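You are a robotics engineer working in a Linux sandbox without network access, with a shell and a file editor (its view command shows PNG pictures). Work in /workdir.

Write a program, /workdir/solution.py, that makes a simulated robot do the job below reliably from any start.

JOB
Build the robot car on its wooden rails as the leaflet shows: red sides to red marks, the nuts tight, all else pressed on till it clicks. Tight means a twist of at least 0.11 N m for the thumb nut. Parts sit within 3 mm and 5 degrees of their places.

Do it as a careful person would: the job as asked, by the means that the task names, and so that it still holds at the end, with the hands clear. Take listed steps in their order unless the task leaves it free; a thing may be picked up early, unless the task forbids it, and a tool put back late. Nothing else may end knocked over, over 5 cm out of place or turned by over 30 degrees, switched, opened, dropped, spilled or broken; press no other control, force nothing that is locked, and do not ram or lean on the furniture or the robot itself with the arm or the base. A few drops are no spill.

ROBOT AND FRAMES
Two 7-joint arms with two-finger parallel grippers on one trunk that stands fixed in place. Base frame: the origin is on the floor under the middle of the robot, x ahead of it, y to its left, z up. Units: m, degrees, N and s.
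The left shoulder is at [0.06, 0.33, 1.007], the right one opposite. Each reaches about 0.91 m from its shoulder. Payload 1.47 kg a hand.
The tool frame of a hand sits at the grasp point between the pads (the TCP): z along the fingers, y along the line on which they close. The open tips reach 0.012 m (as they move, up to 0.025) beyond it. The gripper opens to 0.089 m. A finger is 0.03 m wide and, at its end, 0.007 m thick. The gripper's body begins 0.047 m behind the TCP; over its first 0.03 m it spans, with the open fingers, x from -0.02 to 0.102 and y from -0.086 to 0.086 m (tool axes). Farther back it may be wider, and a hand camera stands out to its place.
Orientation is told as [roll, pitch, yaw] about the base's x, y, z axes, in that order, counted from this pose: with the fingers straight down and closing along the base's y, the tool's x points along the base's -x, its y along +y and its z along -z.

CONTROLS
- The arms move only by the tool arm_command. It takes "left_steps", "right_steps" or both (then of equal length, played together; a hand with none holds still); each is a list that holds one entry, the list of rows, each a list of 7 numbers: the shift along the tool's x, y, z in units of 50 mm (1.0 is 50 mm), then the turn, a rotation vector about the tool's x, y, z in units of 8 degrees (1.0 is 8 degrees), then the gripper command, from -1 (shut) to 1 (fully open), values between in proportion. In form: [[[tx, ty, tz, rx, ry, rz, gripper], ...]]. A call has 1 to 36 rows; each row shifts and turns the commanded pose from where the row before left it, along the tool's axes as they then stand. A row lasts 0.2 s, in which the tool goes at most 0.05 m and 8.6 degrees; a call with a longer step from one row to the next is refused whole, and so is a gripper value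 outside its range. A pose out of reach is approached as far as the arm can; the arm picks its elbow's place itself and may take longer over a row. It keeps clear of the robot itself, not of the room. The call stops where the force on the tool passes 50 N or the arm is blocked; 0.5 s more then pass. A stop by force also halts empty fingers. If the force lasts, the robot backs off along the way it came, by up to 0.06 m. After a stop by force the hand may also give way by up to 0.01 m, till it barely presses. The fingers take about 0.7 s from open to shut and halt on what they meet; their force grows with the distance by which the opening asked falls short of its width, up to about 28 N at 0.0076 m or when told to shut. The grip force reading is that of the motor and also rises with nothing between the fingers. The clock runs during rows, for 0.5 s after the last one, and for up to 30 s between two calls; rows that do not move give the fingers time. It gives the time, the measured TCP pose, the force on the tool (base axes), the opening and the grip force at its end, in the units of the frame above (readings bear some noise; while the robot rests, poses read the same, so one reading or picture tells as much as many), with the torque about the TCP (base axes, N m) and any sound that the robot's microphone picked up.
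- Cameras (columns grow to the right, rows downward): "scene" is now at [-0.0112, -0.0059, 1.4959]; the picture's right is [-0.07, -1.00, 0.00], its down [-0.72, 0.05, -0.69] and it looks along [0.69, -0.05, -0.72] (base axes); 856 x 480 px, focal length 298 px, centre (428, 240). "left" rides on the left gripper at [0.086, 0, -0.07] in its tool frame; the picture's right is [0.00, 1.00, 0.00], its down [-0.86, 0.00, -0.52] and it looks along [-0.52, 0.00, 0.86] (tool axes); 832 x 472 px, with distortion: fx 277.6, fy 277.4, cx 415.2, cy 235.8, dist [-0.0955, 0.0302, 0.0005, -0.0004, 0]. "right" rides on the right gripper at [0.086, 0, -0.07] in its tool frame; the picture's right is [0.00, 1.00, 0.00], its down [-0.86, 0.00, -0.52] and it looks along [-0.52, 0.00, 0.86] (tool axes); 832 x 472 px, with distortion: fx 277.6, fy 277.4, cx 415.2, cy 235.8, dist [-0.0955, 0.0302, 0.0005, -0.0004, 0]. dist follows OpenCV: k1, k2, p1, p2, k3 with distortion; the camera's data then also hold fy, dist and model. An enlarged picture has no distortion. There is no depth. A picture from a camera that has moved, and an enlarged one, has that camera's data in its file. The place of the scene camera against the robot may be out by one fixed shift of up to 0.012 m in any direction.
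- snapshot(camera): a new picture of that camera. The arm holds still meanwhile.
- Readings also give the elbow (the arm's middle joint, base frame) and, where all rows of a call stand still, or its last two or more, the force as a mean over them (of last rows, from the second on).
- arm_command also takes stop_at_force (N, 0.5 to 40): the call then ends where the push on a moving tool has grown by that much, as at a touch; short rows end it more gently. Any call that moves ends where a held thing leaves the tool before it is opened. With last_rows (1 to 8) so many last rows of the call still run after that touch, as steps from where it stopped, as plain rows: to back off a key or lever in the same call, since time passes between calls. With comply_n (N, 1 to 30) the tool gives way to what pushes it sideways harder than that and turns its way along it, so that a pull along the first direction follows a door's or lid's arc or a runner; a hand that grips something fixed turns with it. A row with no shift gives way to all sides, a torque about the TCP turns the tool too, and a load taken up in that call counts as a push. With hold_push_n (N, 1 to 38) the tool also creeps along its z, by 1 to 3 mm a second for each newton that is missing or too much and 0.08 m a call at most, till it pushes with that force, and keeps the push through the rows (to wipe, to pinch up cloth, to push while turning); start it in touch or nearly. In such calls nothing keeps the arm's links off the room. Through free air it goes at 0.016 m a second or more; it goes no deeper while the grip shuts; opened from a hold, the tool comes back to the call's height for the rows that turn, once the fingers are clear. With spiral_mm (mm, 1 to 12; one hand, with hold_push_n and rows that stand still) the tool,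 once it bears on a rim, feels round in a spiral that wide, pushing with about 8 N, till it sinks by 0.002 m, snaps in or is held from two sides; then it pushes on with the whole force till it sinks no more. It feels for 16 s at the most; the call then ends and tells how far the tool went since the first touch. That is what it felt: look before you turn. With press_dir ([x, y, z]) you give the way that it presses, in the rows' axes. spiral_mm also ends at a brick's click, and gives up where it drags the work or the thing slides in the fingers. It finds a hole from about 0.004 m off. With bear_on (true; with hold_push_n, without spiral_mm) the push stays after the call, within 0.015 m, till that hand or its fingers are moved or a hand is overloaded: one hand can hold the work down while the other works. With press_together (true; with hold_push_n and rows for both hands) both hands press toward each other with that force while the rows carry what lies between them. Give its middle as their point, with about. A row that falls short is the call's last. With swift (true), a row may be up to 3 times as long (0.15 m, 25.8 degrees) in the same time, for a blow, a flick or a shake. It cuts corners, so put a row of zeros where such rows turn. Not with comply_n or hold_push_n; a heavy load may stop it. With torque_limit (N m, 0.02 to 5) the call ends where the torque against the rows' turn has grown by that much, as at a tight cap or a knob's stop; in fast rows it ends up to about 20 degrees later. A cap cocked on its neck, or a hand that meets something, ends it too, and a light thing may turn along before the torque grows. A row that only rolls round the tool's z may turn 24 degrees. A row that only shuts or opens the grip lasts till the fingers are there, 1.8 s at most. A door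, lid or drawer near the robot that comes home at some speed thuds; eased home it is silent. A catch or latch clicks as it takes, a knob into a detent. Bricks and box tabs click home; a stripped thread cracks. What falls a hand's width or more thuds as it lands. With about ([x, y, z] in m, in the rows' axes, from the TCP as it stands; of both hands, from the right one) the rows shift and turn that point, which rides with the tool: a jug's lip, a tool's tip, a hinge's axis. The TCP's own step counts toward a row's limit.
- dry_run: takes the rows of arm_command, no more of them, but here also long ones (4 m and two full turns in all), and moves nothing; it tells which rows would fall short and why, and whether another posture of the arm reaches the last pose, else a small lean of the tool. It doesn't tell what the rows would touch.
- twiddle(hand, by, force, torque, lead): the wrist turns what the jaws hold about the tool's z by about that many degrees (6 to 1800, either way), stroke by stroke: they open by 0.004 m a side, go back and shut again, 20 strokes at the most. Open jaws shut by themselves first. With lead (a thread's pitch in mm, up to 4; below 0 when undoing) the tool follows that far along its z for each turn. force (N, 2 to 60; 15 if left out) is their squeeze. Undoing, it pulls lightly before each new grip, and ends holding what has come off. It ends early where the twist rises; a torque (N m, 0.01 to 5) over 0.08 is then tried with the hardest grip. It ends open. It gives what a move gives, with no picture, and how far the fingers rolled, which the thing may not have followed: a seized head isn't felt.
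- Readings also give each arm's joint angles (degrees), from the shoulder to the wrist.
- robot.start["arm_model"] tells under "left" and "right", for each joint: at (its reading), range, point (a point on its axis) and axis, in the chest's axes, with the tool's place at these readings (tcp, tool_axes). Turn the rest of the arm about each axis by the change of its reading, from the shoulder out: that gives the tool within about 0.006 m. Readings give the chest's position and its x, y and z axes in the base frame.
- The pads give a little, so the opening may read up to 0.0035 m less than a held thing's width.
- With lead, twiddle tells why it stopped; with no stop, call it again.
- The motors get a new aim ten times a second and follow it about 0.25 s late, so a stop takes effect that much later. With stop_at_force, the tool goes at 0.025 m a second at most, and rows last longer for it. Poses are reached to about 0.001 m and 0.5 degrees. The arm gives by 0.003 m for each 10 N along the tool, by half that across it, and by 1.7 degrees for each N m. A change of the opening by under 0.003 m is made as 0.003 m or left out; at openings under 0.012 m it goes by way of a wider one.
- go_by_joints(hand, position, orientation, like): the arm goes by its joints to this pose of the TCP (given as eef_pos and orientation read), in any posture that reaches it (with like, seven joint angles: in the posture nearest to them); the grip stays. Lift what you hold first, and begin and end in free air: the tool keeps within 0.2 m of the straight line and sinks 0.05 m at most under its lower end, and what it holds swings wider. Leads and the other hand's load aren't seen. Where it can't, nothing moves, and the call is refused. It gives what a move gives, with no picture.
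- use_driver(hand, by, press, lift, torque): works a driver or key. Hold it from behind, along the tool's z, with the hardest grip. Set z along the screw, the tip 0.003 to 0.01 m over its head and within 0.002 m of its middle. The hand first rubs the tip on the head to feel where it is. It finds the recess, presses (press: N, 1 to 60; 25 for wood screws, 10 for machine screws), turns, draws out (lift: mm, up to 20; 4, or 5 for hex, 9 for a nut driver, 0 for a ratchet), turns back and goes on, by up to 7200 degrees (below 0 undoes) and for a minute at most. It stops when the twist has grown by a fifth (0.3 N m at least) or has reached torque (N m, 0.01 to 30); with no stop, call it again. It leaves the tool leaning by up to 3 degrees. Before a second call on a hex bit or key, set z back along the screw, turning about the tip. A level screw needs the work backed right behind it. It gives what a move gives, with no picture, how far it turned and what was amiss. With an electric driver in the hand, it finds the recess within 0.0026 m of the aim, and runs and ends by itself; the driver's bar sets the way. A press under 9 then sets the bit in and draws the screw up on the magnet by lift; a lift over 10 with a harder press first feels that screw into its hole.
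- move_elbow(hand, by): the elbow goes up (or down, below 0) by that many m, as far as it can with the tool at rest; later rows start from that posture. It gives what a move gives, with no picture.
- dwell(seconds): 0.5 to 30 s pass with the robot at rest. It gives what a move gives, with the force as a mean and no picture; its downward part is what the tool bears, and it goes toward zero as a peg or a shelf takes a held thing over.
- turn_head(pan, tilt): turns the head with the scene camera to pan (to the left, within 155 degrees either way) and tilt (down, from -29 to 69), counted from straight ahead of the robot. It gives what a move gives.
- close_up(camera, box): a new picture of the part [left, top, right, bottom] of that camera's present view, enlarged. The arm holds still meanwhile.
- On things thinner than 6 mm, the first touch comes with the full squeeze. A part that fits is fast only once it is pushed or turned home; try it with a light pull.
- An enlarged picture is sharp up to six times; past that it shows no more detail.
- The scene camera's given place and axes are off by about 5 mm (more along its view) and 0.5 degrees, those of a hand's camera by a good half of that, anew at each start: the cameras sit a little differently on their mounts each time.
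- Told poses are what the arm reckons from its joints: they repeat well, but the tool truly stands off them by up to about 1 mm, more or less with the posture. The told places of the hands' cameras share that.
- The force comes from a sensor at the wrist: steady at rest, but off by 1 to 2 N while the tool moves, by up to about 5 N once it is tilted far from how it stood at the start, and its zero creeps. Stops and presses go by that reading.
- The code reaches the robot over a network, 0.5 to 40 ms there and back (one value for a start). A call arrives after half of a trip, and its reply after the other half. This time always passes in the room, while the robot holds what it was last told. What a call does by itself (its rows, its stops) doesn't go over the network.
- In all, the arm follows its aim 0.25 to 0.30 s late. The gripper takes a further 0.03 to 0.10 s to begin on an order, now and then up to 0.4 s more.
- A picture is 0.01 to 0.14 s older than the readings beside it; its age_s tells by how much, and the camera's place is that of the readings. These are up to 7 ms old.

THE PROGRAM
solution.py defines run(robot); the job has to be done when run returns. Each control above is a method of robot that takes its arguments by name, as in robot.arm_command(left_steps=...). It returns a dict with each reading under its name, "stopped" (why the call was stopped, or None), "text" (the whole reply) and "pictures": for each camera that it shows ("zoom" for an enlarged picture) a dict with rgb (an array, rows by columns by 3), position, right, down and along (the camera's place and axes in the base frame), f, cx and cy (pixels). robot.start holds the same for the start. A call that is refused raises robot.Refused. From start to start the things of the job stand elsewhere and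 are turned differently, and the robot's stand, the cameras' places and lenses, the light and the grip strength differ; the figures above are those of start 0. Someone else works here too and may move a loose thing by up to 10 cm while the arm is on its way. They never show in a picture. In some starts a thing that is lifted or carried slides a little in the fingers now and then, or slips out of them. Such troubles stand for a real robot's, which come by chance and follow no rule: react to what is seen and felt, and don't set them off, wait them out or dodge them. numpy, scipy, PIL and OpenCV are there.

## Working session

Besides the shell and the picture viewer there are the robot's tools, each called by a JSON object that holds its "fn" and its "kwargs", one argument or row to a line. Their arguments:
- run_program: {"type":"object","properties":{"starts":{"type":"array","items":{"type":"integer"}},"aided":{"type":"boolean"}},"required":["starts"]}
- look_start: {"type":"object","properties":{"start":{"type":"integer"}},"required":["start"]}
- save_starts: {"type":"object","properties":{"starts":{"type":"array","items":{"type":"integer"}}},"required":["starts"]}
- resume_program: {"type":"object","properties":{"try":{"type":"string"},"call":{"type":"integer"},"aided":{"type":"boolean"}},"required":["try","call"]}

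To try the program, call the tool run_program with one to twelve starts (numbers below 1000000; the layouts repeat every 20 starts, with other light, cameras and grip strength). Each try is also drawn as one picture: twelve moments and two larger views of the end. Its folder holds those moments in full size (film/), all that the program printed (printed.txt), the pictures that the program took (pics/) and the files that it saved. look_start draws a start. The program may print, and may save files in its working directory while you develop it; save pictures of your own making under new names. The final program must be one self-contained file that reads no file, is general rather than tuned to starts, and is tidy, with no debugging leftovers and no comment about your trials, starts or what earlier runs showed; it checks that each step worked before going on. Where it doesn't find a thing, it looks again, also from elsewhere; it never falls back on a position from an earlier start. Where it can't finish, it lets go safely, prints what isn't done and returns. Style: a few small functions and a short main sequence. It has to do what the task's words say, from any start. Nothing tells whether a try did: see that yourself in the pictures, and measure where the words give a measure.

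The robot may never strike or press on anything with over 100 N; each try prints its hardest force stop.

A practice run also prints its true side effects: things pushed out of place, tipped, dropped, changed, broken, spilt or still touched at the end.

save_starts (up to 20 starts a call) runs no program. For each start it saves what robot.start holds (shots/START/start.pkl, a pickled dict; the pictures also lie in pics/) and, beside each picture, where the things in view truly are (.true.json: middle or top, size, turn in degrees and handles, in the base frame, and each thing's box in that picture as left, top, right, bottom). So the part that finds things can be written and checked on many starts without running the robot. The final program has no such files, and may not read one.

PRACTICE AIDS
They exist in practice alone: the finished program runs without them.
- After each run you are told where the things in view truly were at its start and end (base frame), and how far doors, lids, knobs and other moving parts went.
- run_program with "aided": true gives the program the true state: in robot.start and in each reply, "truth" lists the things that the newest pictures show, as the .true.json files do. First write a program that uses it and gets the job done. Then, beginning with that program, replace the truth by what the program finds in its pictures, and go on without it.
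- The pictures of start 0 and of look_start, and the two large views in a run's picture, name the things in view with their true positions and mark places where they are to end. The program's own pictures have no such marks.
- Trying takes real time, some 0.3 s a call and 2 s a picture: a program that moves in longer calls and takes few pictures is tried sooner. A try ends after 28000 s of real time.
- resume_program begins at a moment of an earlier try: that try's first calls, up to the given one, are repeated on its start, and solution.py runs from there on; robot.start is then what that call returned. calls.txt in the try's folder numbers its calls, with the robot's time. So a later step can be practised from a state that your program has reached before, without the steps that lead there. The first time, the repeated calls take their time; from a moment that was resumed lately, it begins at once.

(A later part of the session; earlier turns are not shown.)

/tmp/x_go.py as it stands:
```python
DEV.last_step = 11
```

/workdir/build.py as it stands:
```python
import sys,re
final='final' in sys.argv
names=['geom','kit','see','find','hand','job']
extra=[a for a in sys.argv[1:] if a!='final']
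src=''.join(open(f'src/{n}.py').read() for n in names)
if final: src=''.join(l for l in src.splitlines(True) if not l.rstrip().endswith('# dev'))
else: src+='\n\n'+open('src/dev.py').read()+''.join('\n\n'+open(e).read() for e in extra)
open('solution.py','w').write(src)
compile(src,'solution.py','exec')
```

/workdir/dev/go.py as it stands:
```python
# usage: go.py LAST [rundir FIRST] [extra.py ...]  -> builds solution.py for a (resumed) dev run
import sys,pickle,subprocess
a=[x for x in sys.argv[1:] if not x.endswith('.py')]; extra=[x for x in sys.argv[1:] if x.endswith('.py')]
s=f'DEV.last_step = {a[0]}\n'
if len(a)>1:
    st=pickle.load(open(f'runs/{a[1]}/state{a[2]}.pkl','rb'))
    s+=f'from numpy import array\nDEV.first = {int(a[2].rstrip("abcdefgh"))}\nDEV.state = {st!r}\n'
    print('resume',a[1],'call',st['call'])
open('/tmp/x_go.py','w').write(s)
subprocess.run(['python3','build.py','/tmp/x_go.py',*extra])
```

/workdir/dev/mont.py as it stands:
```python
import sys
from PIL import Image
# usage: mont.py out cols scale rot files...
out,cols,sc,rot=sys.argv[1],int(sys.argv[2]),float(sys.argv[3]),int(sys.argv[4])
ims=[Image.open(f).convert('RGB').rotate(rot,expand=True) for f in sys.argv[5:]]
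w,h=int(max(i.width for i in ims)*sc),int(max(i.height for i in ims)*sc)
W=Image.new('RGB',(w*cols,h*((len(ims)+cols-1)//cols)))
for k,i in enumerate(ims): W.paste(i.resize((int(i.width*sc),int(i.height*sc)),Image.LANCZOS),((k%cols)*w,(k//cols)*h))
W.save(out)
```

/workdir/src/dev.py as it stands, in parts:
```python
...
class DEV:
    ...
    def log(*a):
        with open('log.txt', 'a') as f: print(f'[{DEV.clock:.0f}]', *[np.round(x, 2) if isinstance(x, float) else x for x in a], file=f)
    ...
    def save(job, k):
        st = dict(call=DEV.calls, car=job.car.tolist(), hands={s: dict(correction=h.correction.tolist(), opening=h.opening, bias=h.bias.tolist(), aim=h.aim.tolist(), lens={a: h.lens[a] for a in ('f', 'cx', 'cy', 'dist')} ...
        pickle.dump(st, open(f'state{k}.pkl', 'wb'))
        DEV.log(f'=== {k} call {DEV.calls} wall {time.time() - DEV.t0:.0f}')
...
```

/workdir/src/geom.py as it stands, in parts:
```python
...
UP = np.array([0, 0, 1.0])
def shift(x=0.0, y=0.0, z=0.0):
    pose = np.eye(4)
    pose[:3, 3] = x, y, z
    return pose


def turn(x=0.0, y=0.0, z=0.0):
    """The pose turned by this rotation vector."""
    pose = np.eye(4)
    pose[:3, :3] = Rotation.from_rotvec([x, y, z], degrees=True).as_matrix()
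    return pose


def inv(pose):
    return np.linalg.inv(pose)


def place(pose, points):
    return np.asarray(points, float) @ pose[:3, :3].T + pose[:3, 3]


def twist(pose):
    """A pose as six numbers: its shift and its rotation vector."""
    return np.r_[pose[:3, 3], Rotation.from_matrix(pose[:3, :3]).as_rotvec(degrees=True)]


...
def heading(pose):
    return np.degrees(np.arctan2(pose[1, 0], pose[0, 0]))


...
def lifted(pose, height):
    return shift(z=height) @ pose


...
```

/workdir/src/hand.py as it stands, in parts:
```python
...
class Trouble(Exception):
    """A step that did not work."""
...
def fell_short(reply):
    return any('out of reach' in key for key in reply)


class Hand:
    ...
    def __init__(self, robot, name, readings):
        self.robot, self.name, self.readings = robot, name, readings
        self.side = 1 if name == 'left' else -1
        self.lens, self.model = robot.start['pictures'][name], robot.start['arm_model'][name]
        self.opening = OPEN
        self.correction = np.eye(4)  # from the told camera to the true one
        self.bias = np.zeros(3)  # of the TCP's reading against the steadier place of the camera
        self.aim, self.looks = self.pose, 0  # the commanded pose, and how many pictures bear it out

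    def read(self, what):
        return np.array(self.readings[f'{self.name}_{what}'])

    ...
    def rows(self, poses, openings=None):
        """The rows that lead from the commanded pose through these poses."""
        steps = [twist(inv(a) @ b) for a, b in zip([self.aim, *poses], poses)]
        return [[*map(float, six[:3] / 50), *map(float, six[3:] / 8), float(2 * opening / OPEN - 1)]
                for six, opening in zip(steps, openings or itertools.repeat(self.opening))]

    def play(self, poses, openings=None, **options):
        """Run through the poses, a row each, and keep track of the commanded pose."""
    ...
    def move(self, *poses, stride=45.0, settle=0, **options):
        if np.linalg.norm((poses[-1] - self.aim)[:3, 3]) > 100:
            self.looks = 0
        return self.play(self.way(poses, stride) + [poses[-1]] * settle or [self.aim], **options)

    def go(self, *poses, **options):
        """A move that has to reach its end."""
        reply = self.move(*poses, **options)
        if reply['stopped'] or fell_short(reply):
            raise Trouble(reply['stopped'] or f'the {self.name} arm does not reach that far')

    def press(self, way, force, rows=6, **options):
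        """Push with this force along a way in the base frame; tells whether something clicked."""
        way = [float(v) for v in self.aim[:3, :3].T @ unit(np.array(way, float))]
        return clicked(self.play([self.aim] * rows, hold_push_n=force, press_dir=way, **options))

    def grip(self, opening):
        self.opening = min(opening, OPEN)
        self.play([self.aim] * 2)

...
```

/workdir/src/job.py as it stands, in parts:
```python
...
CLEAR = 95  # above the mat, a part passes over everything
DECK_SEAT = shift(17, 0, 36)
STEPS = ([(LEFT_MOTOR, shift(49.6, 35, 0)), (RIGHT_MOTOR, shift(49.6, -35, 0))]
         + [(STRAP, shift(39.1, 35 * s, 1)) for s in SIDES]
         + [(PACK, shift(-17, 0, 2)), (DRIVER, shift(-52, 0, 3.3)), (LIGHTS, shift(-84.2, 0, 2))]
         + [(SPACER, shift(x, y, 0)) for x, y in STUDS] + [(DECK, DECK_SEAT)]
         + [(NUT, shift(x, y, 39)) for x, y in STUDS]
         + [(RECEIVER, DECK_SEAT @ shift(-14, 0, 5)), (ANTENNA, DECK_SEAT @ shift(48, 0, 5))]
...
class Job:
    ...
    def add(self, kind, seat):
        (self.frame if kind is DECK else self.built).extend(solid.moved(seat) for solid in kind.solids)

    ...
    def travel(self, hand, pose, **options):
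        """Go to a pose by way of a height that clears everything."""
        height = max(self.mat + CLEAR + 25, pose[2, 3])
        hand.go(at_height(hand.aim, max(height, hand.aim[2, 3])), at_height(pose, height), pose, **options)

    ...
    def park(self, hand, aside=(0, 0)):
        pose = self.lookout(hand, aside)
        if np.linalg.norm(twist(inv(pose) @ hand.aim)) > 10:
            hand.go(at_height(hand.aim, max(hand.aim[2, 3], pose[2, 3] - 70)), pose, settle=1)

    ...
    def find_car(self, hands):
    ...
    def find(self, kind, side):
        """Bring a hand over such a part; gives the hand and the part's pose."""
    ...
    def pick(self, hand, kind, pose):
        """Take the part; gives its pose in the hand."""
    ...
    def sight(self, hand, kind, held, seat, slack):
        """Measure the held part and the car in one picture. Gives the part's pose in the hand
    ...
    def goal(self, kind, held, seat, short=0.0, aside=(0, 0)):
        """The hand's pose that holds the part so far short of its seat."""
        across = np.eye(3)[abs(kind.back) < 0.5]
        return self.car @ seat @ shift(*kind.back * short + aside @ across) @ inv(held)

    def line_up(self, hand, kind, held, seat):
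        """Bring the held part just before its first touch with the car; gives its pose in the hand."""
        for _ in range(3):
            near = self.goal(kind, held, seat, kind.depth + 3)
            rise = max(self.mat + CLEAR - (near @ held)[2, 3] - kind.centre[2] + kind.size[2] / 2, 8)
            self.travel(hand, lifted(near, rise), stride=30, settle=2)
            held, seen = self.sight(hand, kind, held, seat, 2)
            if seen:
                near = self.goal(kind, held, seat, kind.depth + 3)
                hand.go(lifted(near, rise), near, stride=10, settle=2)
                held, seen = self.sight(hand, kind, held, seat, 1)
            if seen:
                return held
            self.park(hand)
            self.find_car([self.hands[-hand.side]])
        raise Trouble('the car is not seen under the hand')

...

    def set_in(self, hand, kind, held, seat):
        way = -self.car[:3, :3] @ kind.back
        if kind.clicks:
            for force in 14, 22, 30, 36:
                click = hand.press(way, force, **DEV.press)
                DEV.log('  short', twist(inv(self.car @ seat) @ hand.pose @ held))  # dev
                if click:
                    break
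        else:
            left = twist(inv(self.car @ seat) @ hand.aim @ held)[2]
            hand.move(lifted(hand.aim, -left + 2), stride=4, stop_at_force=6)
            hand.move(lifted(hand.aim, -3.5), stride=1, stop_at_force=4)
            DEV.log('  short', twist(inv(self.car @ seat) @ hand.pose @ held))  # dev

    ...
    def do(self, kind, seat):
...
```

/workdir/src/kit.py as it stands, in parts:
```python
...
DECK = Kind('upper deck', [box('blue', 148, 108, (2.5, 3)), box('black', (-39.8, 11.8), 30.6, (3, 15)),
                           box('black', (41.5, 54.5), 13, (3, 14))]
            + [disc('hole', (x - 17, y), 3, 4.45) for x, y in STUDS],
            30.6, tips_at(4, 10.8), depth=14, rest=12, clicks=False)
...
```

View /tmp/m.png

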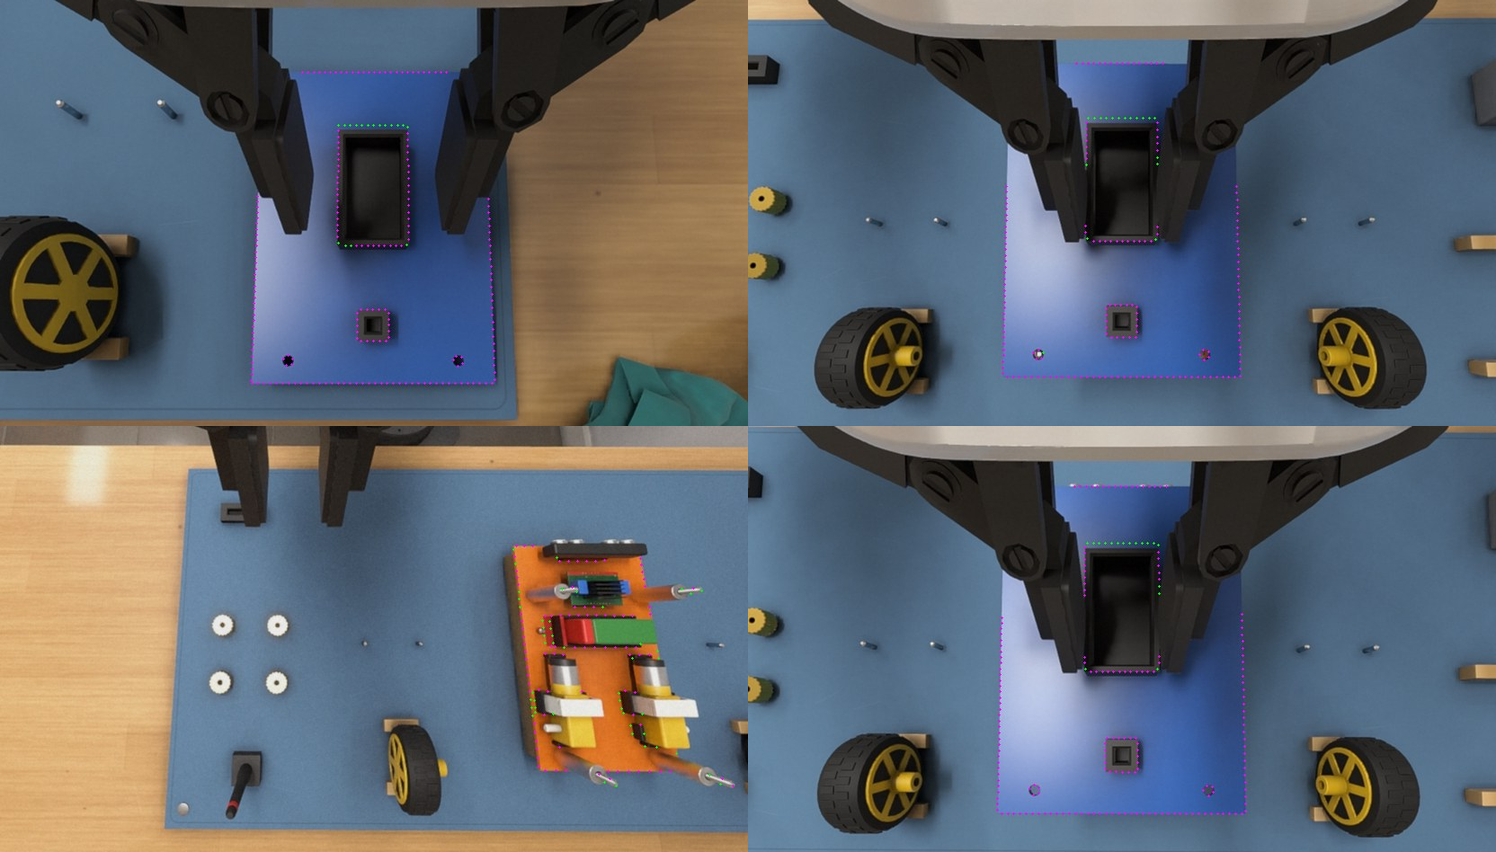

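```bash
cd /workdir && grep -h -o "the force on the tool changed[^\"]*" -r runs/00[67]_start0/printed.txt runs/00[67]_start0/*.txt 2>/dev/null | head -2 | cut -c1-600; head -c 1500 runs/011_start4/calls.txt; for s in 2 3 4 5 6 7; do echo "-- $s"; awk '/===/{printf "\n%s: ", $3} /short.*\(/{printf "[%s] ", substr($0, index($0,"short")+7, 18)}' runs/011_start$s/log.txt; done
```

```text
the force on the tool changed by as much as was asked; the commanded pose now lies on the row's line, as far along as t {}
the force on the tool changed by as much as was asked; the commanded pose now lies on the row's line, as far along as t {}
1 0.8 s arm_command
2 2.8 s arm_command
3 5.8 s arm_command
4 7.8 s arm_command
5 9.2 s arm_command
6 9.2 s close_up
7 10.8 s arm_command
8 10.8 s close_up
9 12.4 s arm_command
10 15.4 s arm_command
11 17.2 s arm_command
12 18.6 s arm_command
13 18.6 s close_up
14 20.2 s arm_command
15 20.3 s close_up
16 22.1 s arm_command
17 22.1 s close_up
18 24.9 s arm_command
19 24.9 s close_up
20 26.5 s arm_command
21 26.5 s close_up
22 29.3 s arm_command
23 29.3 s close_up
24 32.4 s arm_command
25 32.5 s close_up
26 34.2 s arm_command
27 34.2 s close_up
28 36.3 s arm_command
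29 37.5 s arm_command
30 38.8 s arm_command
31 41.8 s arm_command
32 41.8 s close_up
33 44.5 s arm_command
34 44.5 s close_up
35 45.6 s arm_command
36 48.0 s arm_command
37 48.7 s arm_command
38 50.1 s arm_command
39 51.3 s arm_command
40 53.1 s arm_command
41 53.1 s close_up
42 55.8 s arm_command
43 55.8 s close_up
44 56.3 s close_up
45 59.7 s arm_command
46 59.8 s close_up
47 61.7 s arm_command
48 61.7 s close_up
49 63.9 s arm_command
50 65.3 s arm_command
51 66.7 s arm_command
52 69.7 s arm_command
53 69.7 s close_up
54 72.2 s arm_command
55 72.2 s close_up
56 73.2 s arm_command
57 75.4 s arm_command
58 76.7 s arm_command
59 76.7 s close_up
60 77.8 s arm_command
61 80.1 s arm_command
62 81.3 s arm_command
63 81.3 s close_up
64 82.5 s arm_command
65 84.1 s arm_command
66 85.3 s arm_command
67 85.3 s close_up
68 87.2 s arm_command
69 88.7 s arm_command
70 90.8 s arm_command
71 90.8 s close_up
72 92.0 s arm_command
-- 2

0: [0.15 0.04 4.84] (0] 
1: -- 3

0: [0.02 0.03 5.18] (0] 
1: [ 0.05 -0.17  5.28]] 
2: [-0.54  0.32  3.51]] 
3: [-0.02  0.08  4.24]] 
4: [-0.3  -0.1   5.15]] 
5: [ 0.01 -0.74 -0.22]] 
6: [ 0.53 -0.19  3.08]] 
7: [-0.8  -0.47 45.16]] 
8: [-0.51 -0.33 46.99]] 
9: [-0.42 -0.05 45.91]] 
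10: [ 0.02 -0.   48.84]] [-1.24 -0.15 46.4 ]] 
11: -- 4

0: [-0.14  0.17  4.75]] 
1: [0.77 0.38 7.88] (0] [0.71 0.68 7.84] (0] [0.71 0.6  9.45] (-] [0.75 0.59 9.03] (0] [1.03 0.54 9.14] (0] [ 1.09 -0.14  8.19]] [-0.08 -0.53  9.25]] [1.21 0.31 9.25] (0] -- 5

0: [0.47 0.18 4.59] (0] 
1: [0.52 0.22 5.59] (0] 
2: [-0.55  0.24  3.64]] 
3: [0.31 0.   3.86] (0] 
4: [0.36 0.39 5.05] (0] 
5: [0.35 0.09 0.6 ] (0] 
6: [1.62 0.77 0.02] (0] 
7: [-0.25  0.18 45.63]] 
8: [ 0.08  0.22 44.76]] 
9: [-0.24  0.3  46.26]] 
10: [-0.26 -0.1  45.27]] 
11: -- 6

0: [-0.79  0.12  5.01]] 
1: [0.48 0.59 9.04] (0] [0.16 0.42 9.06] (0] [-0.44 -0.35  4.52]] 
2: [-0.37 -0.09  4.45]] 
3: [0.7  0.78 1.08] (0] 
4: [0.11 0.28 4.97] (0] 
5: [-0.61 -0.04  1.68]] 
6: [ 1.33  0.52 -0.21]] 
7: [-0.09 -0.28 50.01]] [-0.2  -0.06 46.41]] 
8: [-0.23 -0.47 45.54]] 
9: [-0.51 -0.08 49.22]] [-0.6  0.3 46.2] (0] 
10: [-0.18 -0.1  48.75]] [ 0.11 -0.38 46.35]] 
11: -- 7

0: [ 0.14 -0.1   4.71]] 
1: [-0.18 -0.06  5.51]] 
2: [0.68 0.25 4.59] (0] 
3: [ 0.19 -0.41  4.16]] 
4: [ 0.4  -0.14  4.74]] 
5: [-0.27  0.    1.84]] 
6: [ 0.77 -0.7   2.22]] 
7: [-0.35  0.09 45.26]] 
8: [ 0.53  0.21 48.08]] [ 0.46  0.66 47.61]] 
9: [-0.1  -0.17 48.11]] [ 0.59 -0.2  49.48]] [-0.4  -0.1  46.21]] 
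10: [ 0.13 -0.16 44.9 ]] 
11: 
```

```bash
cd /workdir && cat > /tmp/x_wig.py <<'EOF'
def hook(job):
    kind, seat = STEPS[1]
    hand, pose = job.find(kind, -1)
    held = job.pick(hand, kind, pose)
    held = job.line_up(hand, kind, held, seat)
    DEV.quiet = True
    for force, rad in (4, 1.6), (3, 2.0):
      for aside in (0.9, 0), (0, 0.9), (-0.9, 0.9), (1, -1), (-1, -1):
        hand.go(job.goal(kind, held, seat, kind.depth + 2, aside), stride=3)
        reply = hand.move(job.goal(kind, held, seat, kind.depth - 4, aside), stride=0.8, settle=1, stop_at_force=2.5)
        hand.looks = 0
        held, _ = job.sight(hand, kind, held, seat, 1)
        if reply['stopped']:
            base = hand.aim
            way = [shift(r * np.cos(a), r * np.sin(a)) @ base for r, a in zip(np.linspace(0.4, rad, 24), np.arange(24) * np.pi / 4)] + [base] * 2
            r = hand.play(way, hold_push_n=force, press_dir=[float(v) for v in base[:3, :3].T @ -UP])
            DEV.log('WIG', force, rad, aside, r['stopped'], hand.read('wrist_force'))
            held, _ = job.sight(hand, kind, held, seat, 1)
        hand.go(lifted(hand.aim, 14), stride=3)
        hand.go(job.goal(kind, held, seat, kind.depth + 3), stride=3, settle=2)
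        hand.looks = 0
        held, _ = job.sight(hand, kind, held, seat, 1)
DEV.hook = hook
EOF
python3 dev/go.py 1 011_start4 1 /tmp/x_wig.py
```

```text
resume 011_start4 call 41
```

{"fn": "resume_program", "kwargs": {
  "try": "011_start4",
  "call": 41
}}

```text
start 4: the program ran to its end; ended at 201 s after 92 calls; force stops 0; side effects: rv motor r is still touched; picture: runs/012_start4/film.png
truly, at the start (base frame, m): gear motor middle [0.607, 0.085, 0.762], turned 177.0 degrees; gear motor middle [0.606, -0.195, 0.762], turned 3.0 degrees; long spacer middle [0.712, 0.08, 0.769], turned -90.0 degrees; long spacer middle [0.712, -0.19, 0.769], turned -90.0 degrees; long spacer middle [0.712, 0.13, 0.769], turned -90.0 degrees; long spacer middle [0.712, -0.24, 0.769], turned -90.0 degrees; upper deck middle [0.774, 0.235, 0.77], turned -90.0 degrees; motor strap middle [0.587, 0.15, 0.763], turned -90.0 degrees; motor strap middle [0.587, -0.26, 0.763], turned -90.0 degrees; green power pack middle [0.652, -0.27, 0.765], turned -90.0 degrees; motor driver unit middle [0.652, 0.16, 0.764], turned -90.0 degrees; headlight bar middle [0.586, -0.355, 0.764], turned -90.0 degrees; thumb nut middle [0.747, -0.32, 0.757], turned -90.0 degrees; thumb nut middle [0.747, -0.37, 0.757], turned -90.0 degrees; thumb nut middle [0.697, -0.32, 0.757], turned -90.0 degrees; thumb nut middle [0.697, -0.37, 0.757], turned -90.0 degrees
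truly, at the end (base frame, m): gear motor middle [0.753, -0.016, 0.795], turned -121.0 degrees; gear motor middle [0.752, -0.096, 0.804], turned 161.0 degrees; long spacer middle [0.712, 0.08, 0.769], turned -90.0 degrees; long spacer middle [0.712, -0.19, 0.769], turned -90.0 degrees; long spacer middle [0.712, 0.13, 0.769], turned -90.0 degrees; long spacer middle [0.712, -0.24, 0.769], turned -90.0 degrees; upper deck middle [0.774, 0.235, 0.77], turned -90.0 degrees; motor strap middle [0.587, 0.15, 0.763], turned -90.0 degrees; motor strap middle [0.587, -0.26, 0.763], turned -90.0 degrees; green power pack middle [0.652, -0.27, 0.765], turned -90.0 degrees; motor driver unit middle [0.652, 0.16, 0.764], turned -90.0 degrees; headlight bar middle [0.586, -0.355, 0.764], turned -90.0 degrees; thumb nut middle [0.747, -0.32, 0.757], turned -90.0 degrees; thumb nut middle [0.747, -0.37, 0.757], turned -90.0 degrees; thumb nut middle [0.697, -0.32, 0.757], turned -90.0 degrees; thumb nut middle [0.697, -0.37, 0.757], turned -90.0 degrees
```

```bash
cd /workdir && grep "sight\|WIG" runs/012_start4/log.txt | sed 's/slid \[\(.\{17\}\).*off/\1 off/' | cut -c1-90
```

```text
[70]   sight 5 -0.39  0.1  -0.57 off [-0.34 -1.06 60.36 -0.01  0.05  0.05]
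[73]   sight 6  0.02 -0.02  0.01 off [-0.17 -0.41 12.32 -0.07 -0.02  0.11]
[77]   sight 7  0.01  0.01  0.   off [ 1.41 -0.21  8.06 -0.04 -0.06  0.11]
[83] WIG 4 1.6 (0.9, 0) None [-1.   0.1  3.1]
[83]   sight 8  0.03 -0.    0.03 off [ 2.29 -0.08  7.87 -0.04 -0.51  0.11]
[87]   sight 9 -0.02 -0.   -0.03 off [-1.2   0.06  7.8   0.15  0.54  0.19]
[90]   sight 10  0.05  0.01  0.06 off [ 0.39  1.09  9.04  0.11 -0.03 -0.34]
[97] WIG 4 1.6 (0, 0.9) None [ 0.1  0.6 -0.8]
[97]   sight 11 -0.04  0.01 -0.03 off [-0.22  0.24  4.24  0.1   0.   -0.22]
[100]   sight 12  0.01  0.01  0.02 off [ 0.49  0.25 12.91  0.17 -0.02  0.22]
[104]   sight 13 -0.03  0.   -0.05 off [-0.42 -0.09  4.44 -0.32  0.13 -0.37]
[108]   sight 14  0.02 -0.    0.03 off [-0.41  0.38 11.94  0.2  -0.    0.13]
[111]   sight 15  0.01  0.02  0.03 off [ 2.05 -0.78  9.14  0.21 -0.    0.18]
[117] WIG 4 1.6 (1, -1) None [0.7 0.9 2.7]
[117]   sight 16  0.02 -0.02 -0.01 off [ 3.19 -0.39  7.74  0.34 -0.71  0.13]
[121]   sight 17  0.02 -0.01  0.04 off [-1.02 -0.06  7.81 -0.04  0.31  0.32]
[125]   sight 18 -0.01 -0.   -0.02 off [-0.81 -1.14  9.05 -0.17 -0.16 -0.15]
[131] WIG 4 1.6 (-1, -1) None [-0.2  1.   3.9]
[131]   sight 19 -0.09 -0.02 -0.03 off [-0.   -0.4  -0.07 -0.06 -0.14 -0.06]
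[134]   sight 20  0.05 -0.01  0.09 off [ 0.02 -0.7   9.03 -0.18 -0.16 -0.04]
[138]   sight 21 -0.03 -0.   -0.06 off [ 0.98  0.3   8.1  -0.14  0.33 -0.06]
[145] WIG 3 2.0 (0.9, 0) None [-0.6 -0.4  3.5]
[145]   sight 22  0.06  0.01  0.1  off [ 0.26 -0.32 -0.03 -0.1   0.01 -0.54]
[149]   sight 23  0.02 -0.02  0.04 off [-0.79 -0.28  7.56 -0.14  0.14  0.12]
[152]   sight 24  0.08 -0.01  0.11 off [ 0.68  1.66  9.16 -0.11 -0.02  0.11]
[158] WIG 3 2.0 (0, 0.9) None [ 0.  -0.5  2.9]
[158]   sight 25  0.    0.02  0.04 off [ 0.82  1.1   9.11  0.04 -0.24  0.19]
[162]   sight 26 -0.06  0.02 -0.07 off [-0.24  0.13 10.69  0.02 -0.09  0.21]
[165]   sight 27 -0.02 -0.01 -0.04 off [-0.99  1.5   8.98  0.16  0.44 -0.29]
[172] WIG 3 2.0 (-0.9, 0.9) None [-0.1 -0.7 -0.5]
[172]   sight 28 -0.07  0.03 -0.02 off [-0.93  0.22  5.76  0.02  0.64 -0.43]
[175]   sight 29  0.02 -0.    0.03 off [-0.51  0.39 12.04  0.11 -0.03 -0.  ]
[178]   sight 30  0.01  0.    0.02 off [ 1.71 -0.82  9.12  0.09 -0.06  0.  ]
[185] WIG 3 2.0 (1, -1) None [-2.5  0.2  2.2]
[185]   sight 31 -0.02  0.01 -0.01 off [ 0.4  -0.37  0.11  0.05 -0.    0.06]
[188]   sight 32  0.02 -0.02  0.01 off [ 1.09 -0.04  9.9   0.04 -0.3   0.14]
[191]   sight 33 -0.03 -0.01 -0.04 off [-0.88 -0.66  9.07  0.02 -0.23  0.2 ]
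[198] WIG 3 2.0 (-1, -1) None [ 0.3 -0.4  3.2]
[198]   sight 34  0.    0.01  0.02 off [ 0.35 -0.3   0.01  0.05 -0.09  0.25]
[201]   sight 35  0.01  0.    0.01 off [-0.77 -0.3   8.43  0.15  0.44 -0.23]
```

```bash
cd /workdir && python3 - <<'EOF'
import re
s=open('src/job.py').read()
a=s.index("    def line_up(self"); b=s.index("    def set_in(self")
s=s[:a]+'''    def short(self, hand, kind, held, seat):
        """How far the held part stands from its seat."""
        return twist(inv(self.car @ seat) @ hand.pose @ held)[:3] @ kind.back

    def line_up(self, hand, kind, held, seat):
        """Bring the held part just before its first touch with the car; gives its pose in the hand."""
        peek = (-70, 0) if kind is DECK else (0, 0)  # right over the car, the deck hides it
        for _ in range(3):
            near = self.goal(kind, held, seat, kind.depth + 3, peek)
            rise = max(self.mat + CLEAR - (near @ held)[2, 3] - kind.centre[2] + kind.size[2] / 2, 8)
            self.travel(hand, lifted(near, rise), stride=30, settle=2)
            held, seen = self.sight(hand, kind, held, seat, 2)
            if seen:
                near = self.goal(kind, held, seat, kind.depth + 3)
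                hand.go(lifted(near, rise), near, stride=10, settle=2)
                held, seen = self.sight(hand, kind, held, seat, 1)
                if seen or kind is DECK:
                    return held
            self.park(hand)
            self.find_car([self.hands[-hand.side]])
        raise Trouble('the car is not seen under the hand')

    def enter(self, hand, kind, held, seat):
        """Start the part in its place. Where it lands on the rim, circle under a light push."""
        way = -self.car[:3, :3] @ kind.back
        for _ in range(3):
            hand.go(self.goal(kind, held, seat, kind.depth + 2), stride=3)
            hand.move(self.goal(kind, held, seat, kind.depth - 4), stride=0.8, settle=1, stop_at_force=2.5)
            for radius in 0.6, 1.2, 1.8, 2.4, None:
                short = self.short(hand, kind, held, seat)
                DEV.log('  short', twist(inv(self.car @ seat) @ hand.pose @ held)[:3], radius)  # dev
                if short < kind.depth - 2.2:
                    return held
                if radius:
                    hand.press(way, 3.5, [self.goal(kind, held, seat, short, radius * aside) for aside in CIRCLE])
            hand.go(shift(*-3 * way) @ hand.aim, settle=2)
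            held, _ = self.sight(hand, kind, held, seat, 1)
        raise Trouble(f'the {kind.name} does not go in')

'''+s[b:]
s=s.replace("DECK_SEAT = shift","CIRCLE = np.array([(np.cos(a), np.sin(a)) for a in np.arange(10) * np.pi / 4] + [(0, 0)] * 2)\nDECK_SEAT = shift")
s=s.replace("hand.press(way, force, **DEV.press)","hand.press(way, force)")
open('src/job.py','w').write(s)
s=open('src/hand.py').read()
s=s.replace('''    def press(self, way, force, rows=6, **options):''','''    def press(self, way, force, poses=None, **options):''')
s=s.replace("self.play([self.aim] * rows, hold_push_n","self.play(poses or [self.aim] * 6, hold_push_n")
s=s.replace('''                self.aim, self.looks = self.pose, 0
            if reply['stopped'] or fell_short(reply):
                break''','''                self.aim, self.looks = self.pose, 0
            if reply['stopped'] or fell_short(reply):
                self.looks = 0
                break''')
open('src/hand.py','w').write(s)
EOF
cat > /tmp/x_nut.py <<'EOF'
def hook(job):
    job.do(*STEPS[11])
    DEV.save(job, 12)
    kind, seat = STEPS[13]
    hand, pose = job.find(kind, -1)
    held = job.pick(hand, kind, pose)
    seat = seat @ turn(z=heading(inv(job.car) @ pose) * 0 + 15)
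    held = job.line_up(hand, kind, held, seat)
    job.dev_extra = held.tolist()
    DEV.save(job, '12a')
    for yaw in range(-70, 110, 10):
        r = job.hands[-1].robot.dry_run(right_steps=[hand.rows([job.goal(kind, held, STEPS[13][1] @ turn(z=y), 15) for y in np.linspace(15, yaw, 12)])])
        DEV.log('dry', yaw, r['text'][:150])
DEV.hook = hook
EOF
python3 dev/go.py 11 011_start3 11 /tmp/x_nut.py
```

```text
resume 011_start3 call 273
```

{"fn": "resume_program", "kwargs": {
  "try": "011_start3",
  "call": 273
}}

```text
start 3: the program ran to its end; ended at 420 s after 53 calls; force stops 0; side effects: rv nut is still touched; picture: runs/013_start3/film.png
truly, at the start (base frame, m): gear motor middle [0.606, 0.085, 0.762], turned 177.0 degrees; gear motor middle [0.606, -0.195, 0.762], turned 3.0 degrees; long spacer middle [0.712, 0.08, 0.769], turned -90.0 degrees; long spacer middle [0.712, -0.19, 0.769], turned -90.0 degrees; long spacer middle [0.712, 0.13, 0.769], turned -90.0 degrees; long spacer middle [0.712, -0.24, 0.769], turned -90.0 degrees; upper deck middle [0.774, 0.235, 0.77], turned -90.0 degrees; motor strap middle [0.587, 0.15, 0.763], turned -90.0 degrees; motor strap middle [0.587, -0.26, 0.763], turned -90.0 degrees; green power pack middle [0.652, -0.27, 0.765], turned -90.0 degrees; motor driver unit middle [0.652, 0.16, 0.764], turned -90.0 degrees; headlight bar middle [0.586, -0.355, 0.764], turned -90.0 degrees; thumb nut middle [0.747, -0.32, 0.757], turned -90.0 degrees; thumb nut middle [0.747, -0.37, 0.757], turned -90.0 degrees; thumb nut middle [0.697, -0.32, 0.757], turned -90.0 degrees; thumb nut middle [0.697, -0.37, 0.757], turned -90.0 degrees
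truly, at the end (base frame, m): gear motor middle [0.755, -0.015, 0.795], turned -122.0 degrees; gear motor middle [0.755, -0.095, 0.795], turned -58.0 degrees; long spacer middle [0.672, -0.01, 0.802], turned -90.0 degrees; long spacer middle [0.799, -0.093, 0.802], turned -90.0 degrees; long spacer middle [0.8, -0.017, 0.802], turned -92.0 degrees; long spacer middle [0.672, -0.099, 0.802], turned -90.0 degrees; upper deck middle [0.735, -0.055, 0.827], turned -90.0 degrees; motor strap middle [0.758, -0.02, 0.798], turned -90.0 degrees; motor strap middle [0.758, -0.09, 0.798], turned -90.0 degrees; green power pack middle [0.702, -0.055, 0.799], turned -90.0 degrees; motor driver unit middle [0.667, -0.055, 0.799], turned -90.0 degrees; headlight bar middle [0.635, -0.055, 0.798], turned -90.0 degrees; thumb nut middle [0.748, -0.32, 0.757], turned -90.0 degrees; thumb nut middle [0.8, -0.093, 0.842], turned -75.0 degrees; thumb nut middle [0.698, -0.32, 0.757], turned -90.0 degrees; thumb nut middle [0.698, -0.37, 0.757], turned -90.0 degrees
```

```bash
cd /workdir && cut -c1-210 runs/013_start3/log.txt | grep -v "^\[.*dry" ; grep dry runs/013_start3/log.txt | cut -c1-140; ls runs/013_start3/*.jpg
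```

```text
[376] find upper deck 0.95(776,236,0)
[378]  look 3 [775.48 234.31 763.24  -0.01   0.06  -0.05] 0.95
[380]  look 4 [775.41 234.12 763.24  -0.01   0.05  -0.09] 0.93
[383]   gripped 30.3 27.9 [0.5 0.3 0.7] [-0.26  0.21  0.25]
[389]   sight 5 slid [-0.46 -0.   -5.92  0.    3.22 -0.05] 0.91 car [719.86 -55.83 784.31  -0.    -0.    -0.05] 0.83 off [-69.17   1.63  18.23  -0.01   2.99   0.32]
[392]   sight 6 slid [ 0.01  0.01 -0.06  0.03  0.02 -0.  ] 0.92 car [719.86 -55.83 784.31   0.     0.    -0.05] 0.0 off [ 0.19 -0.38 16.61  0.08  0.24  0.06]
[395]   short [-0.21 -0.01  9.34] 0.6
[398]   short [ 0.19 -0.31  0.04  0.03  0.35  0.09]
[400]   check 7 [ 0.41 -0.54  0.06  0.02  0.27  0.23] 0.93 car [719.64 -55.61 784.14   0.     0.    -0.2 ] 0.64
[400] === 12 call 294 wall 269
[403] find thumb nut 1.00(749,-369,0) 0.97(749,-320,0) 0.91(698,-369,0)
[407]  look 10 [ 748.89 -369.31  751.28   -0.      0.      0.  ] 0.94
[409]  look 11 [ 748.86 -369.27  751.37   -0.     -0.      0.  ] 0.95
[412]   gripped 18.9 28.0 [0.4 0.4 0. ] [-0.12 -0.41 -0.19]
[417]   sight 12 slid [ 0.01 -0.07  0.32 -0.01  0.14  0.06] 0.98 car [719.95 -54.44 783.26   0.02  -0.22  -0.08] 0.88 off [-0.16 -1.34 23.19 -0.1   0.2   0.2 ]
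[419]   sight 13 slid [-0.01 -0.01  0.12 -0.    0.17  0.02] 1.0 car [720.01 -54.75 783.54   0.04  -0.23  -0.04] 0.89 off [ 0.16 -0.33 14.01 -0.11  0.36 -0.34]
[419] === 12a call 308 wall 283
[419] dry -70 right hand would fall short: row 9, 10, 11, 12 (row 9: the arm is stretched; short by 0.001 m and 3.0 degrees; no clear postur
[419] dry -60 right hand would fall short: row 11, 12 (row 11: the arm is stretched; short by 0.001 m and 6.0 degrees; no clear posture reac
[419] dry -50 right hand would fall short: row 12 (row 12: the arm is stretched; short by 0.002 m and 6.0 degrees; no clear posture reaches 
[419] dry -40 every row is in reach
[419] dry -30 every row is in reach
[419] dry -20 every row is in reach
[419] dry -10 every row is in reach
[419] dry 0 every row is in reach
[419] dry 10 every row is in reach
[419] dry 20 every row is in reach
[419] dry 30 every row is in reach
[419] dry 40 every row is in reach
[419] dry 50 every row is in reach
[419] dry 60 every row is in reach
[419] dry 70 every row is in reach
[419] dry 80 every row is in reach
[419] dry 90 right hand would fall short: row 11, 12 (row 11: the arm is stretched; short by 0.002 m and 3.0 degrees; no clear posture reach
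[419] dry 100 right hand would fall short: row 10, 11, 12 (row 10: the arm is stretched; short by 0.001 m and 5.0 degrees; no clear posture 
runs/013_start3/v003.jpg
runs/013_start3/v004.jpg
runs/013_start3/v005.jpg
runs/013_start3/v006.jpg
runs/013_start3/v007.jpg
runs/013_start3/v010.jpg
runs/013_start3/v011.jpg
runs/013_start3/v012.jpg
runs/013_start3/v013.jpg
```

```bash
cd /workdir && cat > /tmp/x_nut2.py <<'EOF'
def hook(job):
    job.add(*STEPS[11]) if DEV.first == 11 else None
    kind, seat = STEPS[13]
    hand = job.hands[-1]
    held = np.array(DEV.state['extra'])
    DEV.quiet = True
    def at(yaw, short): return job.goal(kind, held, seat @ turn(z=yaw), short)
    def tell(what, r=None):
        six = twist(inv(job.car @ seat) @ hand.pose @ held)
        DEV.log(what, six, 'F', hand.read('wrist_force'), 'T', hand.read('wrist_torque'), 'gap', hand.gap, r and (r['stopped'] or '')[:90], r and r.get('heard'))
    hand.go(at(65, 14), settle=2)
    hand.looks = 0
    held, _ = job.sight(hand, kind, held, seat @ turn(z=65), 1)
    hand.go(at(65, 13), stride=3)
    r = hand.move(at(65, 5), stride=0.8, settle=1, stop_at_force=2.5)
    tell('touch', r)
    held, _ = job.sight(hand, kind, held, seat @ turn(z=65), 1)
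    for stroke in range(5):
        for yaw in (65, 15):
            short = job.short(hand, kind, held, seat)
            poses = [at(y, short) for y in np.linspace(yaw, yaw - 50, 8)[1:]] + [at(yaw - 50, short)] * 2
            r = hand.play(poses, hold_push_n=3, press_dir=[float(v) for v in hand.aim[:3, :3].T @ -UP], torque_limit=0.2)
            tell('turned', r)
        job.sight(hand, kind, held, seat @ turn(z=-35), 1)
        hand.grip(27)
        short = job.short(hand, kind, held, seat)
        tell('open')
        hand.play([at(y, short) for y in np.linspace(-35, 65, 14)[1:]] + [at(65, short)])
        tell('back')
        hand.grip(6)
        tell('shut')
        held, _ = job.sight(hand, kind, held, seat @ turn(z=65), 1)
DEV.hook = hook
EOF
python3 dev/go.py 11 013_start3 12a /tmp/x_nut2.py
```

```text
resume 013_start3 call 308
```

{"fn": "resume_program", "kwargs": {
  "try": "013_start3",
  "call": 308
}}

```text
start 3: the program ran to its end; ended at 484 s after 40 calls; force stops 0; side effects: rv nut is still touched; rv deck is still touched; picture: runs/014_start3/film.png
truly, at the start (base frame, m): gear motor middle [0.606, 0.085, 0.762], turned 177.0 degrees; gear motor middle [0.606, -0.195, 0.762], turned 3.0 degrees; long spacer middle [0.712, 0.08, 0.769], turned -90.0 degrees; long spacer middle [0.712, -0.19, 0.769], turned -90.0 degrees; long spacer middle [0.712, 0.13, 0.769], turned -90.0 degrees; long spacer middle [0.712, -0.24, 0.769], turned -90.0 degrees; upper deck middle [0.774, 0.235, 0.77], turned -90.0 degrees; motor strap middle [0.587, 0.15, 0.763], turned -90.0 degrees; motor strap middle [0.587, -0.26, 0.763], turned -90.0 degrees; green power pack middle [0.652, -0.27, 0.765], turned -90.0 degrees; motor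 driver unit middle [0.652, 0.16, 0.764], turned -90.0 degrees; headlight bar middle [0.586, -0.355, 0.764], turned -90.0 degrees; thumb nut middle [0.747, -0.32, 0.757], turned -90.0 degrees; thumb nut middle [0.747, -0.37, 0.757], turned -90.0 degrees; thumb nut middle [0.697, -0.32, 0.757], turned -90.0 degrees; thumb nut middle [0.697, -0.37, 0.757], turned -90.0 degrees
truly, at the end (base frame, m): gear motor middle [0.756, -0.016, 0.795], turned -77.0 degrees; gear motor middle [0.756, -0.095, 0.795], turned 157.0 degrees; long spacer middle [0.672, -0.011, 0.802], turned -90.0 degrees; long spacer middle [0.801, -0.094, 0.802], turned -90.0 degrees; long spacer middle [0.801, -0.017, 0.802], turned -91.0 degrees; long spacer middle [0.672, -0.1, 0.802], turned -90.0 degrees; upper deck middle [0.736, -0.056, 0.828], turned -90.0 degrees; motor strap middle [0.758, -0.02, 0.798], turned -90.0 degrees; motor strap middle [0.758, -0.09, 0.798], turned -90.0 degrees; green power pack middle [0.702, -0.055, 0.799], turned -90.0 degrees; motor driver unit middle [0.667, -0.055, 0.799], turned -90.0 degrees; headlight bar middle [0.635, -0.055, 0.798], turned -90.0 degrees; thumb nut middle [0.748, -0.32, 0.757], turned -90.0 degrees; thumb nut middle [0.8, -0.093, 0.832], turned -162.0 degrees; thumb nut middle [0.698, -0.32, 0.757], turned -90.0 degrees; thumb nut middle [0.698, -0.37, 0.757], turned -90.0 degrees
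```

```bash
cd /workdir && sed 's/ found.*//; s/car \[.*\] \(0\.[0-9]*\) off/\1 off/' runs/014_start3/log.txt | cut -c1-200 | tr -s ' '; python3 dev/mont.py /tmp/m.png 3 0.62 180 runs/014_start3/v00[1-6].jpg
```

```text
[421] sight 1 slid [-0.77 0.13 0.43 0.01 0.55 -0.04] 0.9 0.62 off [-1.36 0.35 16.09 0.12 0.36 0.06]
[426] touch [-0.55 0.13 7.5 -0.22 0.14 65.03] F [0.7 0.6 0.8] T [-0.06 0.08 -0.02] gap 18.9 stopped in row 11 (right hand): the force on the tool changed by as much as was asked; the None
[426] sight 2 slid [-0.04 -0.01 0.06 -0. 0.13 0. ] 0.95 0.78 off [-0.06 0.53 7.53 -0.18 0.33 0.22]
[428] turned [-0.3 -0.16 6.76 -0.02 -0.29 15.05] F [-0.8 1.2 2.8] T [-0.04 0.08 -0.01] gap 18.9 None
[431] turned [ -0.25 -0.79 6.54 -0.09 0.29 -35.21] F [-1.2 -1.1 3.2] T [-0.01 0.13 -0.03] gap 18.9 None
[431] sight 3 slid [-0.07 -0.13 -0.1 -0.02 -0.01 0.04] 0.95 0.97 off [ 0.33 -0.39 6.68 -0.06 0.07 -0.09]
[432] open [ 0.32 0.49 4.47 -0.27 0.33 -34.7 ] F [ 0.4 0. -0.5] T [-0.04 0.01 -0.01] gap 26.6 None None
[436] back [-0.14 0.66 2.37 0.05 0.28 65.42] F [ 0.2 0.1 -0.1] T [-0.03 0.03 0.02] gap 26.6 None None
[437] shut [-0.24 0.66 2.27 0.05 0.28 65.42] F [ 0.1 -0.1 -0.4] T [0.02 0.05 0.05] gap 18.9 None None
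[437] sight 4 slid [-1.59 -0.06 1.04 -0. 1.28 0.01] 0.87 0.62 off [-1.07 0.54 2.98 0.03 1.4 0.41]
[440] turned [-0.95 -0.36 2.23 0.03 0.34 14.99] F [-5.2 -1.6 3.6] T [-0.09 0.08 -0.02] gap 18.9 None
[442] turned [ -0.77 -0.16 2.03 -0.06 0.29 -34.88] F [-5.1 -2.3 2.8] T [-0.07 0.15 -0.05] gap 18.9 None
[442] sight 5 slid [-0.27 -0.06 0.64 -0.01 0.9 0.01] 0.9 car [720.6 -53.93 782.28 -0.02 -0.01 -0.64] 1.0 off [-0.7 -0.5 2.54 -0.08 1.09 0.1 ]
[444] open [ -0.76 -0.18 1.8 0. 0.32 -34.77] F [ 0.3 0.1 -0.4] T [-0.04 0.01 -0.02] gap 26.6 None None
[447] back [ 1.24 1.77 0.91 -0.33 -0.13 65.06] F [0.7 1.4 2.7] T [0.04 0.06 0. ] gap 26.6 None None
[448] shut [ 0.72 2.23 1.21 -0.2 -0.17 65.12] F [-1.3 1.2 3.1] T [ 0. 0.01 -0.02] gap 18.5 None None
[448] sight 6 slid [-3.25 0.03 1.51 0.01 1.7 -0.01] 0.82 0.68 off [-0.15 0.51 2.16 -0.37 1.59 0.15]
[451] turned [-0.22 0.49 1.52 -0.09 0.07 15.25] F [-4.4 1.2 2.5] T [-0.05 -0.01 -0.01] gap 18.5 None
[454] turned [ -0.35 0.28 1.11 -0.08 0.02 -35.15] F [-3.3 1.1 2.8] T [-0.05 0.07 -0.02] gap 18.5 None
[454] sight 7 slid [-0.3 -0.06 0.57 -0.01 0.89 0.02] 0.91 0.67 off [-0.91 -0.29 1.78 -0.01 0.78 -0.22]
[455] open [ -0.68 0.14 1.22 -0.1 -0.01 -35.15] F [-0.4 0.5 0. ] T [-0.07 -0.05 -0.02] gap 27.4 None None
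[459] back [ 1.33 1.6 1.72 0.12 -0.57 65.19] F [0.3 1.7 2.9] T [ 0.06 -0.02 -0.05] gap 27.8 None None
[460] shut [ 0.59 2.1 1.82 0.27 -0.34 65.27] F [-1.8 1.8 3.7] T [ 0.02 0.03 -0.01] gap 18.5 None None
[460] sight 8 slid [-2.58 0.01 1.58 0. 1.78 -0.01] 0.82 0.72 off [ 0.17 0.65 2.98 -0.02 1.29 0.02]
[463] turned [-0.43 0.49 2.48 0.13 0.19 15.15] F [-3.7 2.7 2.6] T [-0.11 0.08 -0.04] gap 18.5 None
[465] turned [ -0.23 0.18 2.07 0.03 -0.15 -35.11] F [-3.8 3.2 2.8] T [-0.07 0.17 -0.03] gap 18.5 None
[465] sight 9 slid [-0.21 -0.03 0.26 -0. 0.4 0.01] 0.93 0.67 off [-0.6 -0.17 2.53 0.2 0.14 -0.13]
[467] open [ -0.22 -0.14 2.07 0. -0.28 -35.21] F [0.4 0.3 0.1] T [-0.07 0.04 -0.06] gap 27.4 None None
[471] back [ 2.1 -1.54 2.88 -0.14 -0.02 65.06] F [1.1 1.3 2.8] T [ 0.02 0.03 -0.01] gap 27.4 None None
[472] shut [-0.47 0.65 2.98 0.42 0.34 65.45] F [-5. 1.2 4.8] T [0.05 0.13 0.02] gap 18.9 None None
[472] sight 10 slid [-0.65 0.02 0.67 0. 0.91 -0. ] 0.93 0.74 off [-0.19 0.53 2.91 0.5 0.86 0.26]
[474] turned [-0.46 -0.06 2.35 -0.13 0.27 15.13] F [-6.6 1.3 3.6] T [-0.05 0.2 -0.02] gap 18.9 None
[477] turned [ -0.39 -0.21 2.25 -0. 0.3 -35.07] F [-8.4 2.7 2.5] T [-0.15 0.12 -0.05] gap 18.9 None
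[477] sight 11 slid [-0.05 -0.1 0.26 -0.02 0.36 0.05] 0.93 0.96 off [-0.48 -0.05 2.35 -0.02 0.57 0.03]
[479] open [ -0.48 0.07 1.99 -0. 0.31 -34.87] F [ 0.1 0.6 -0.4] T [-0.12 -0.03 -0.05] gap 27.8 None None
[483] back [ 3.76 -2.2 2.79 -0.39 -0.14 64.78] F [0.2 1.8 1.9] T [-0.02 0.02 -0.03] gap 27.8 None None
[484] shut [-0.04 0.35 2.99 0.03 0.13 65.05] F [-6.8 2.3 3.8] T [ 0. 0.09 -0.03] gap 18.5 None None
[484] sight 12 slid [-0.14 -0.08 0.76 -0.01 1.1 0.04] 0.91 0.72 off [ 0.13 -0.04 3.64 -0.04 1.09 -0.24]
```

View /tmp/m.png

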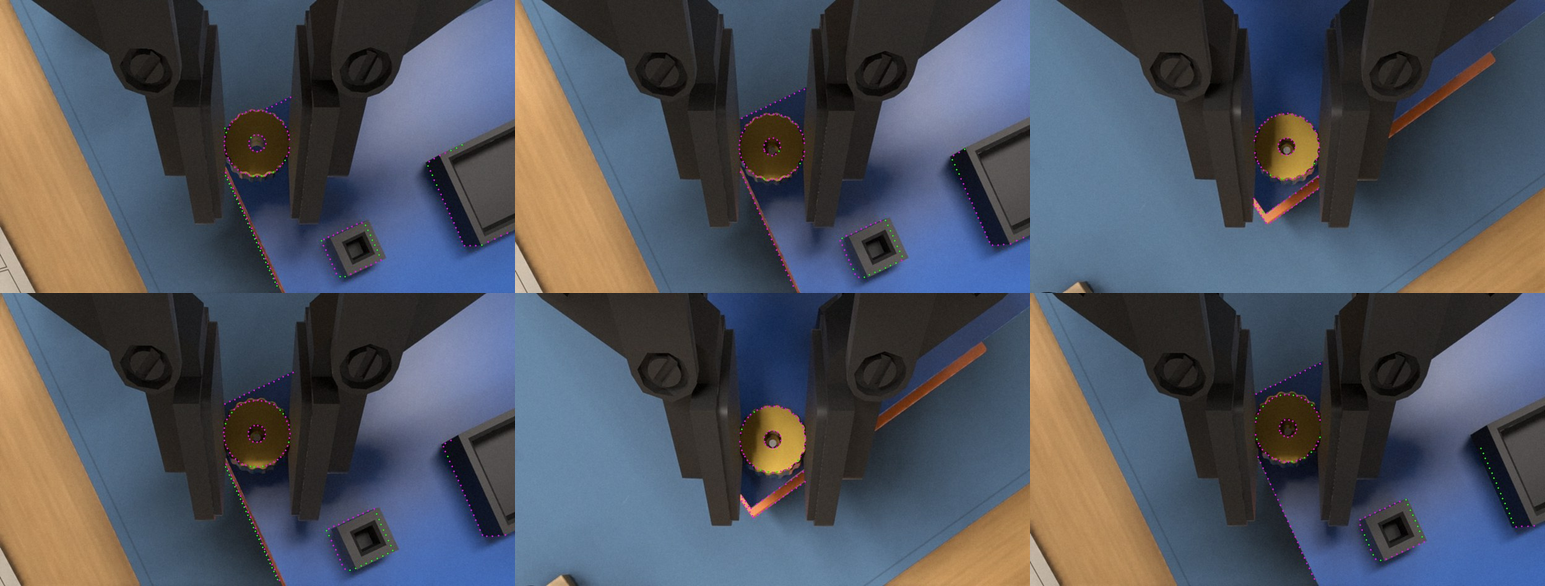

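```bash
cd /workdir
cat > /tmp/x_nut2.py <<'EOF'
def hook(job):
    kind, seat = STEPS[13]
    hand = job.hands[-1]
    held = np.array(DEV.state['extra'])
    DEV.quiet = True
    def at(yaw, short): return job.goal(kind, held, seat @ turn(z=yaw), short)
    def tell(what, r=None):
        six = twist(inv(job.car @ seat) @ hand.pose @ held)
        DEV.log(what, six[[0, 1, 2, 5]], 'F', hand.read('wrist_force'), 'T', hand.read('wrist_torque'), 'gap', hand.gap, r and (r['stopped'] or '')[8:190], r and r.get('heard'))
    hand.go(at(15, 13), stride=3)
    r = hand.move(at(15, 5), stride=0.8, settle=1, stop_at_force=2.5)
    tell('touch', r)
    short, yaw = job.short(hand, kind, held, seat) - 0.5, 15
    for stroke in range(14):
        yaws = np.arange(yaw, -34, -8.0)
        r = hand.play([at(y, max(short - (yaw - y) / 120, 0.3)) for y in yaws], torque_limit=0.1)
        tell('turned', r)
        if r['stopped']: break
        short = max(short - (yaw - yaws[-1]) / 120, 0.3); yaw = 71
        hand.grip(26)
        hand.play([at(y, short) for y in np.arange(yaws[-1], 72, 8.0)])
        hand.grip(6)
    for k in range(25):
        yaw = heading(inv(job.car @ seat) @ hand.aim @ held)
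        if yaw < -35:
            hand.grip(26); tell('open')
            hand.play([at(y, short) for y in np.arange(yaw, 65, 8.0)])
            hand.grip(6); tell('shut')
            continue
        r = hand.play([at(yaw - 4, short)] * 3)
        tell('step', r)
DEV.hook = hook
EOF
python3 dev/go.py 11 013_start3 12a /tmp/x_nut2.py
```

```text
resume 013_start3 call 308
```

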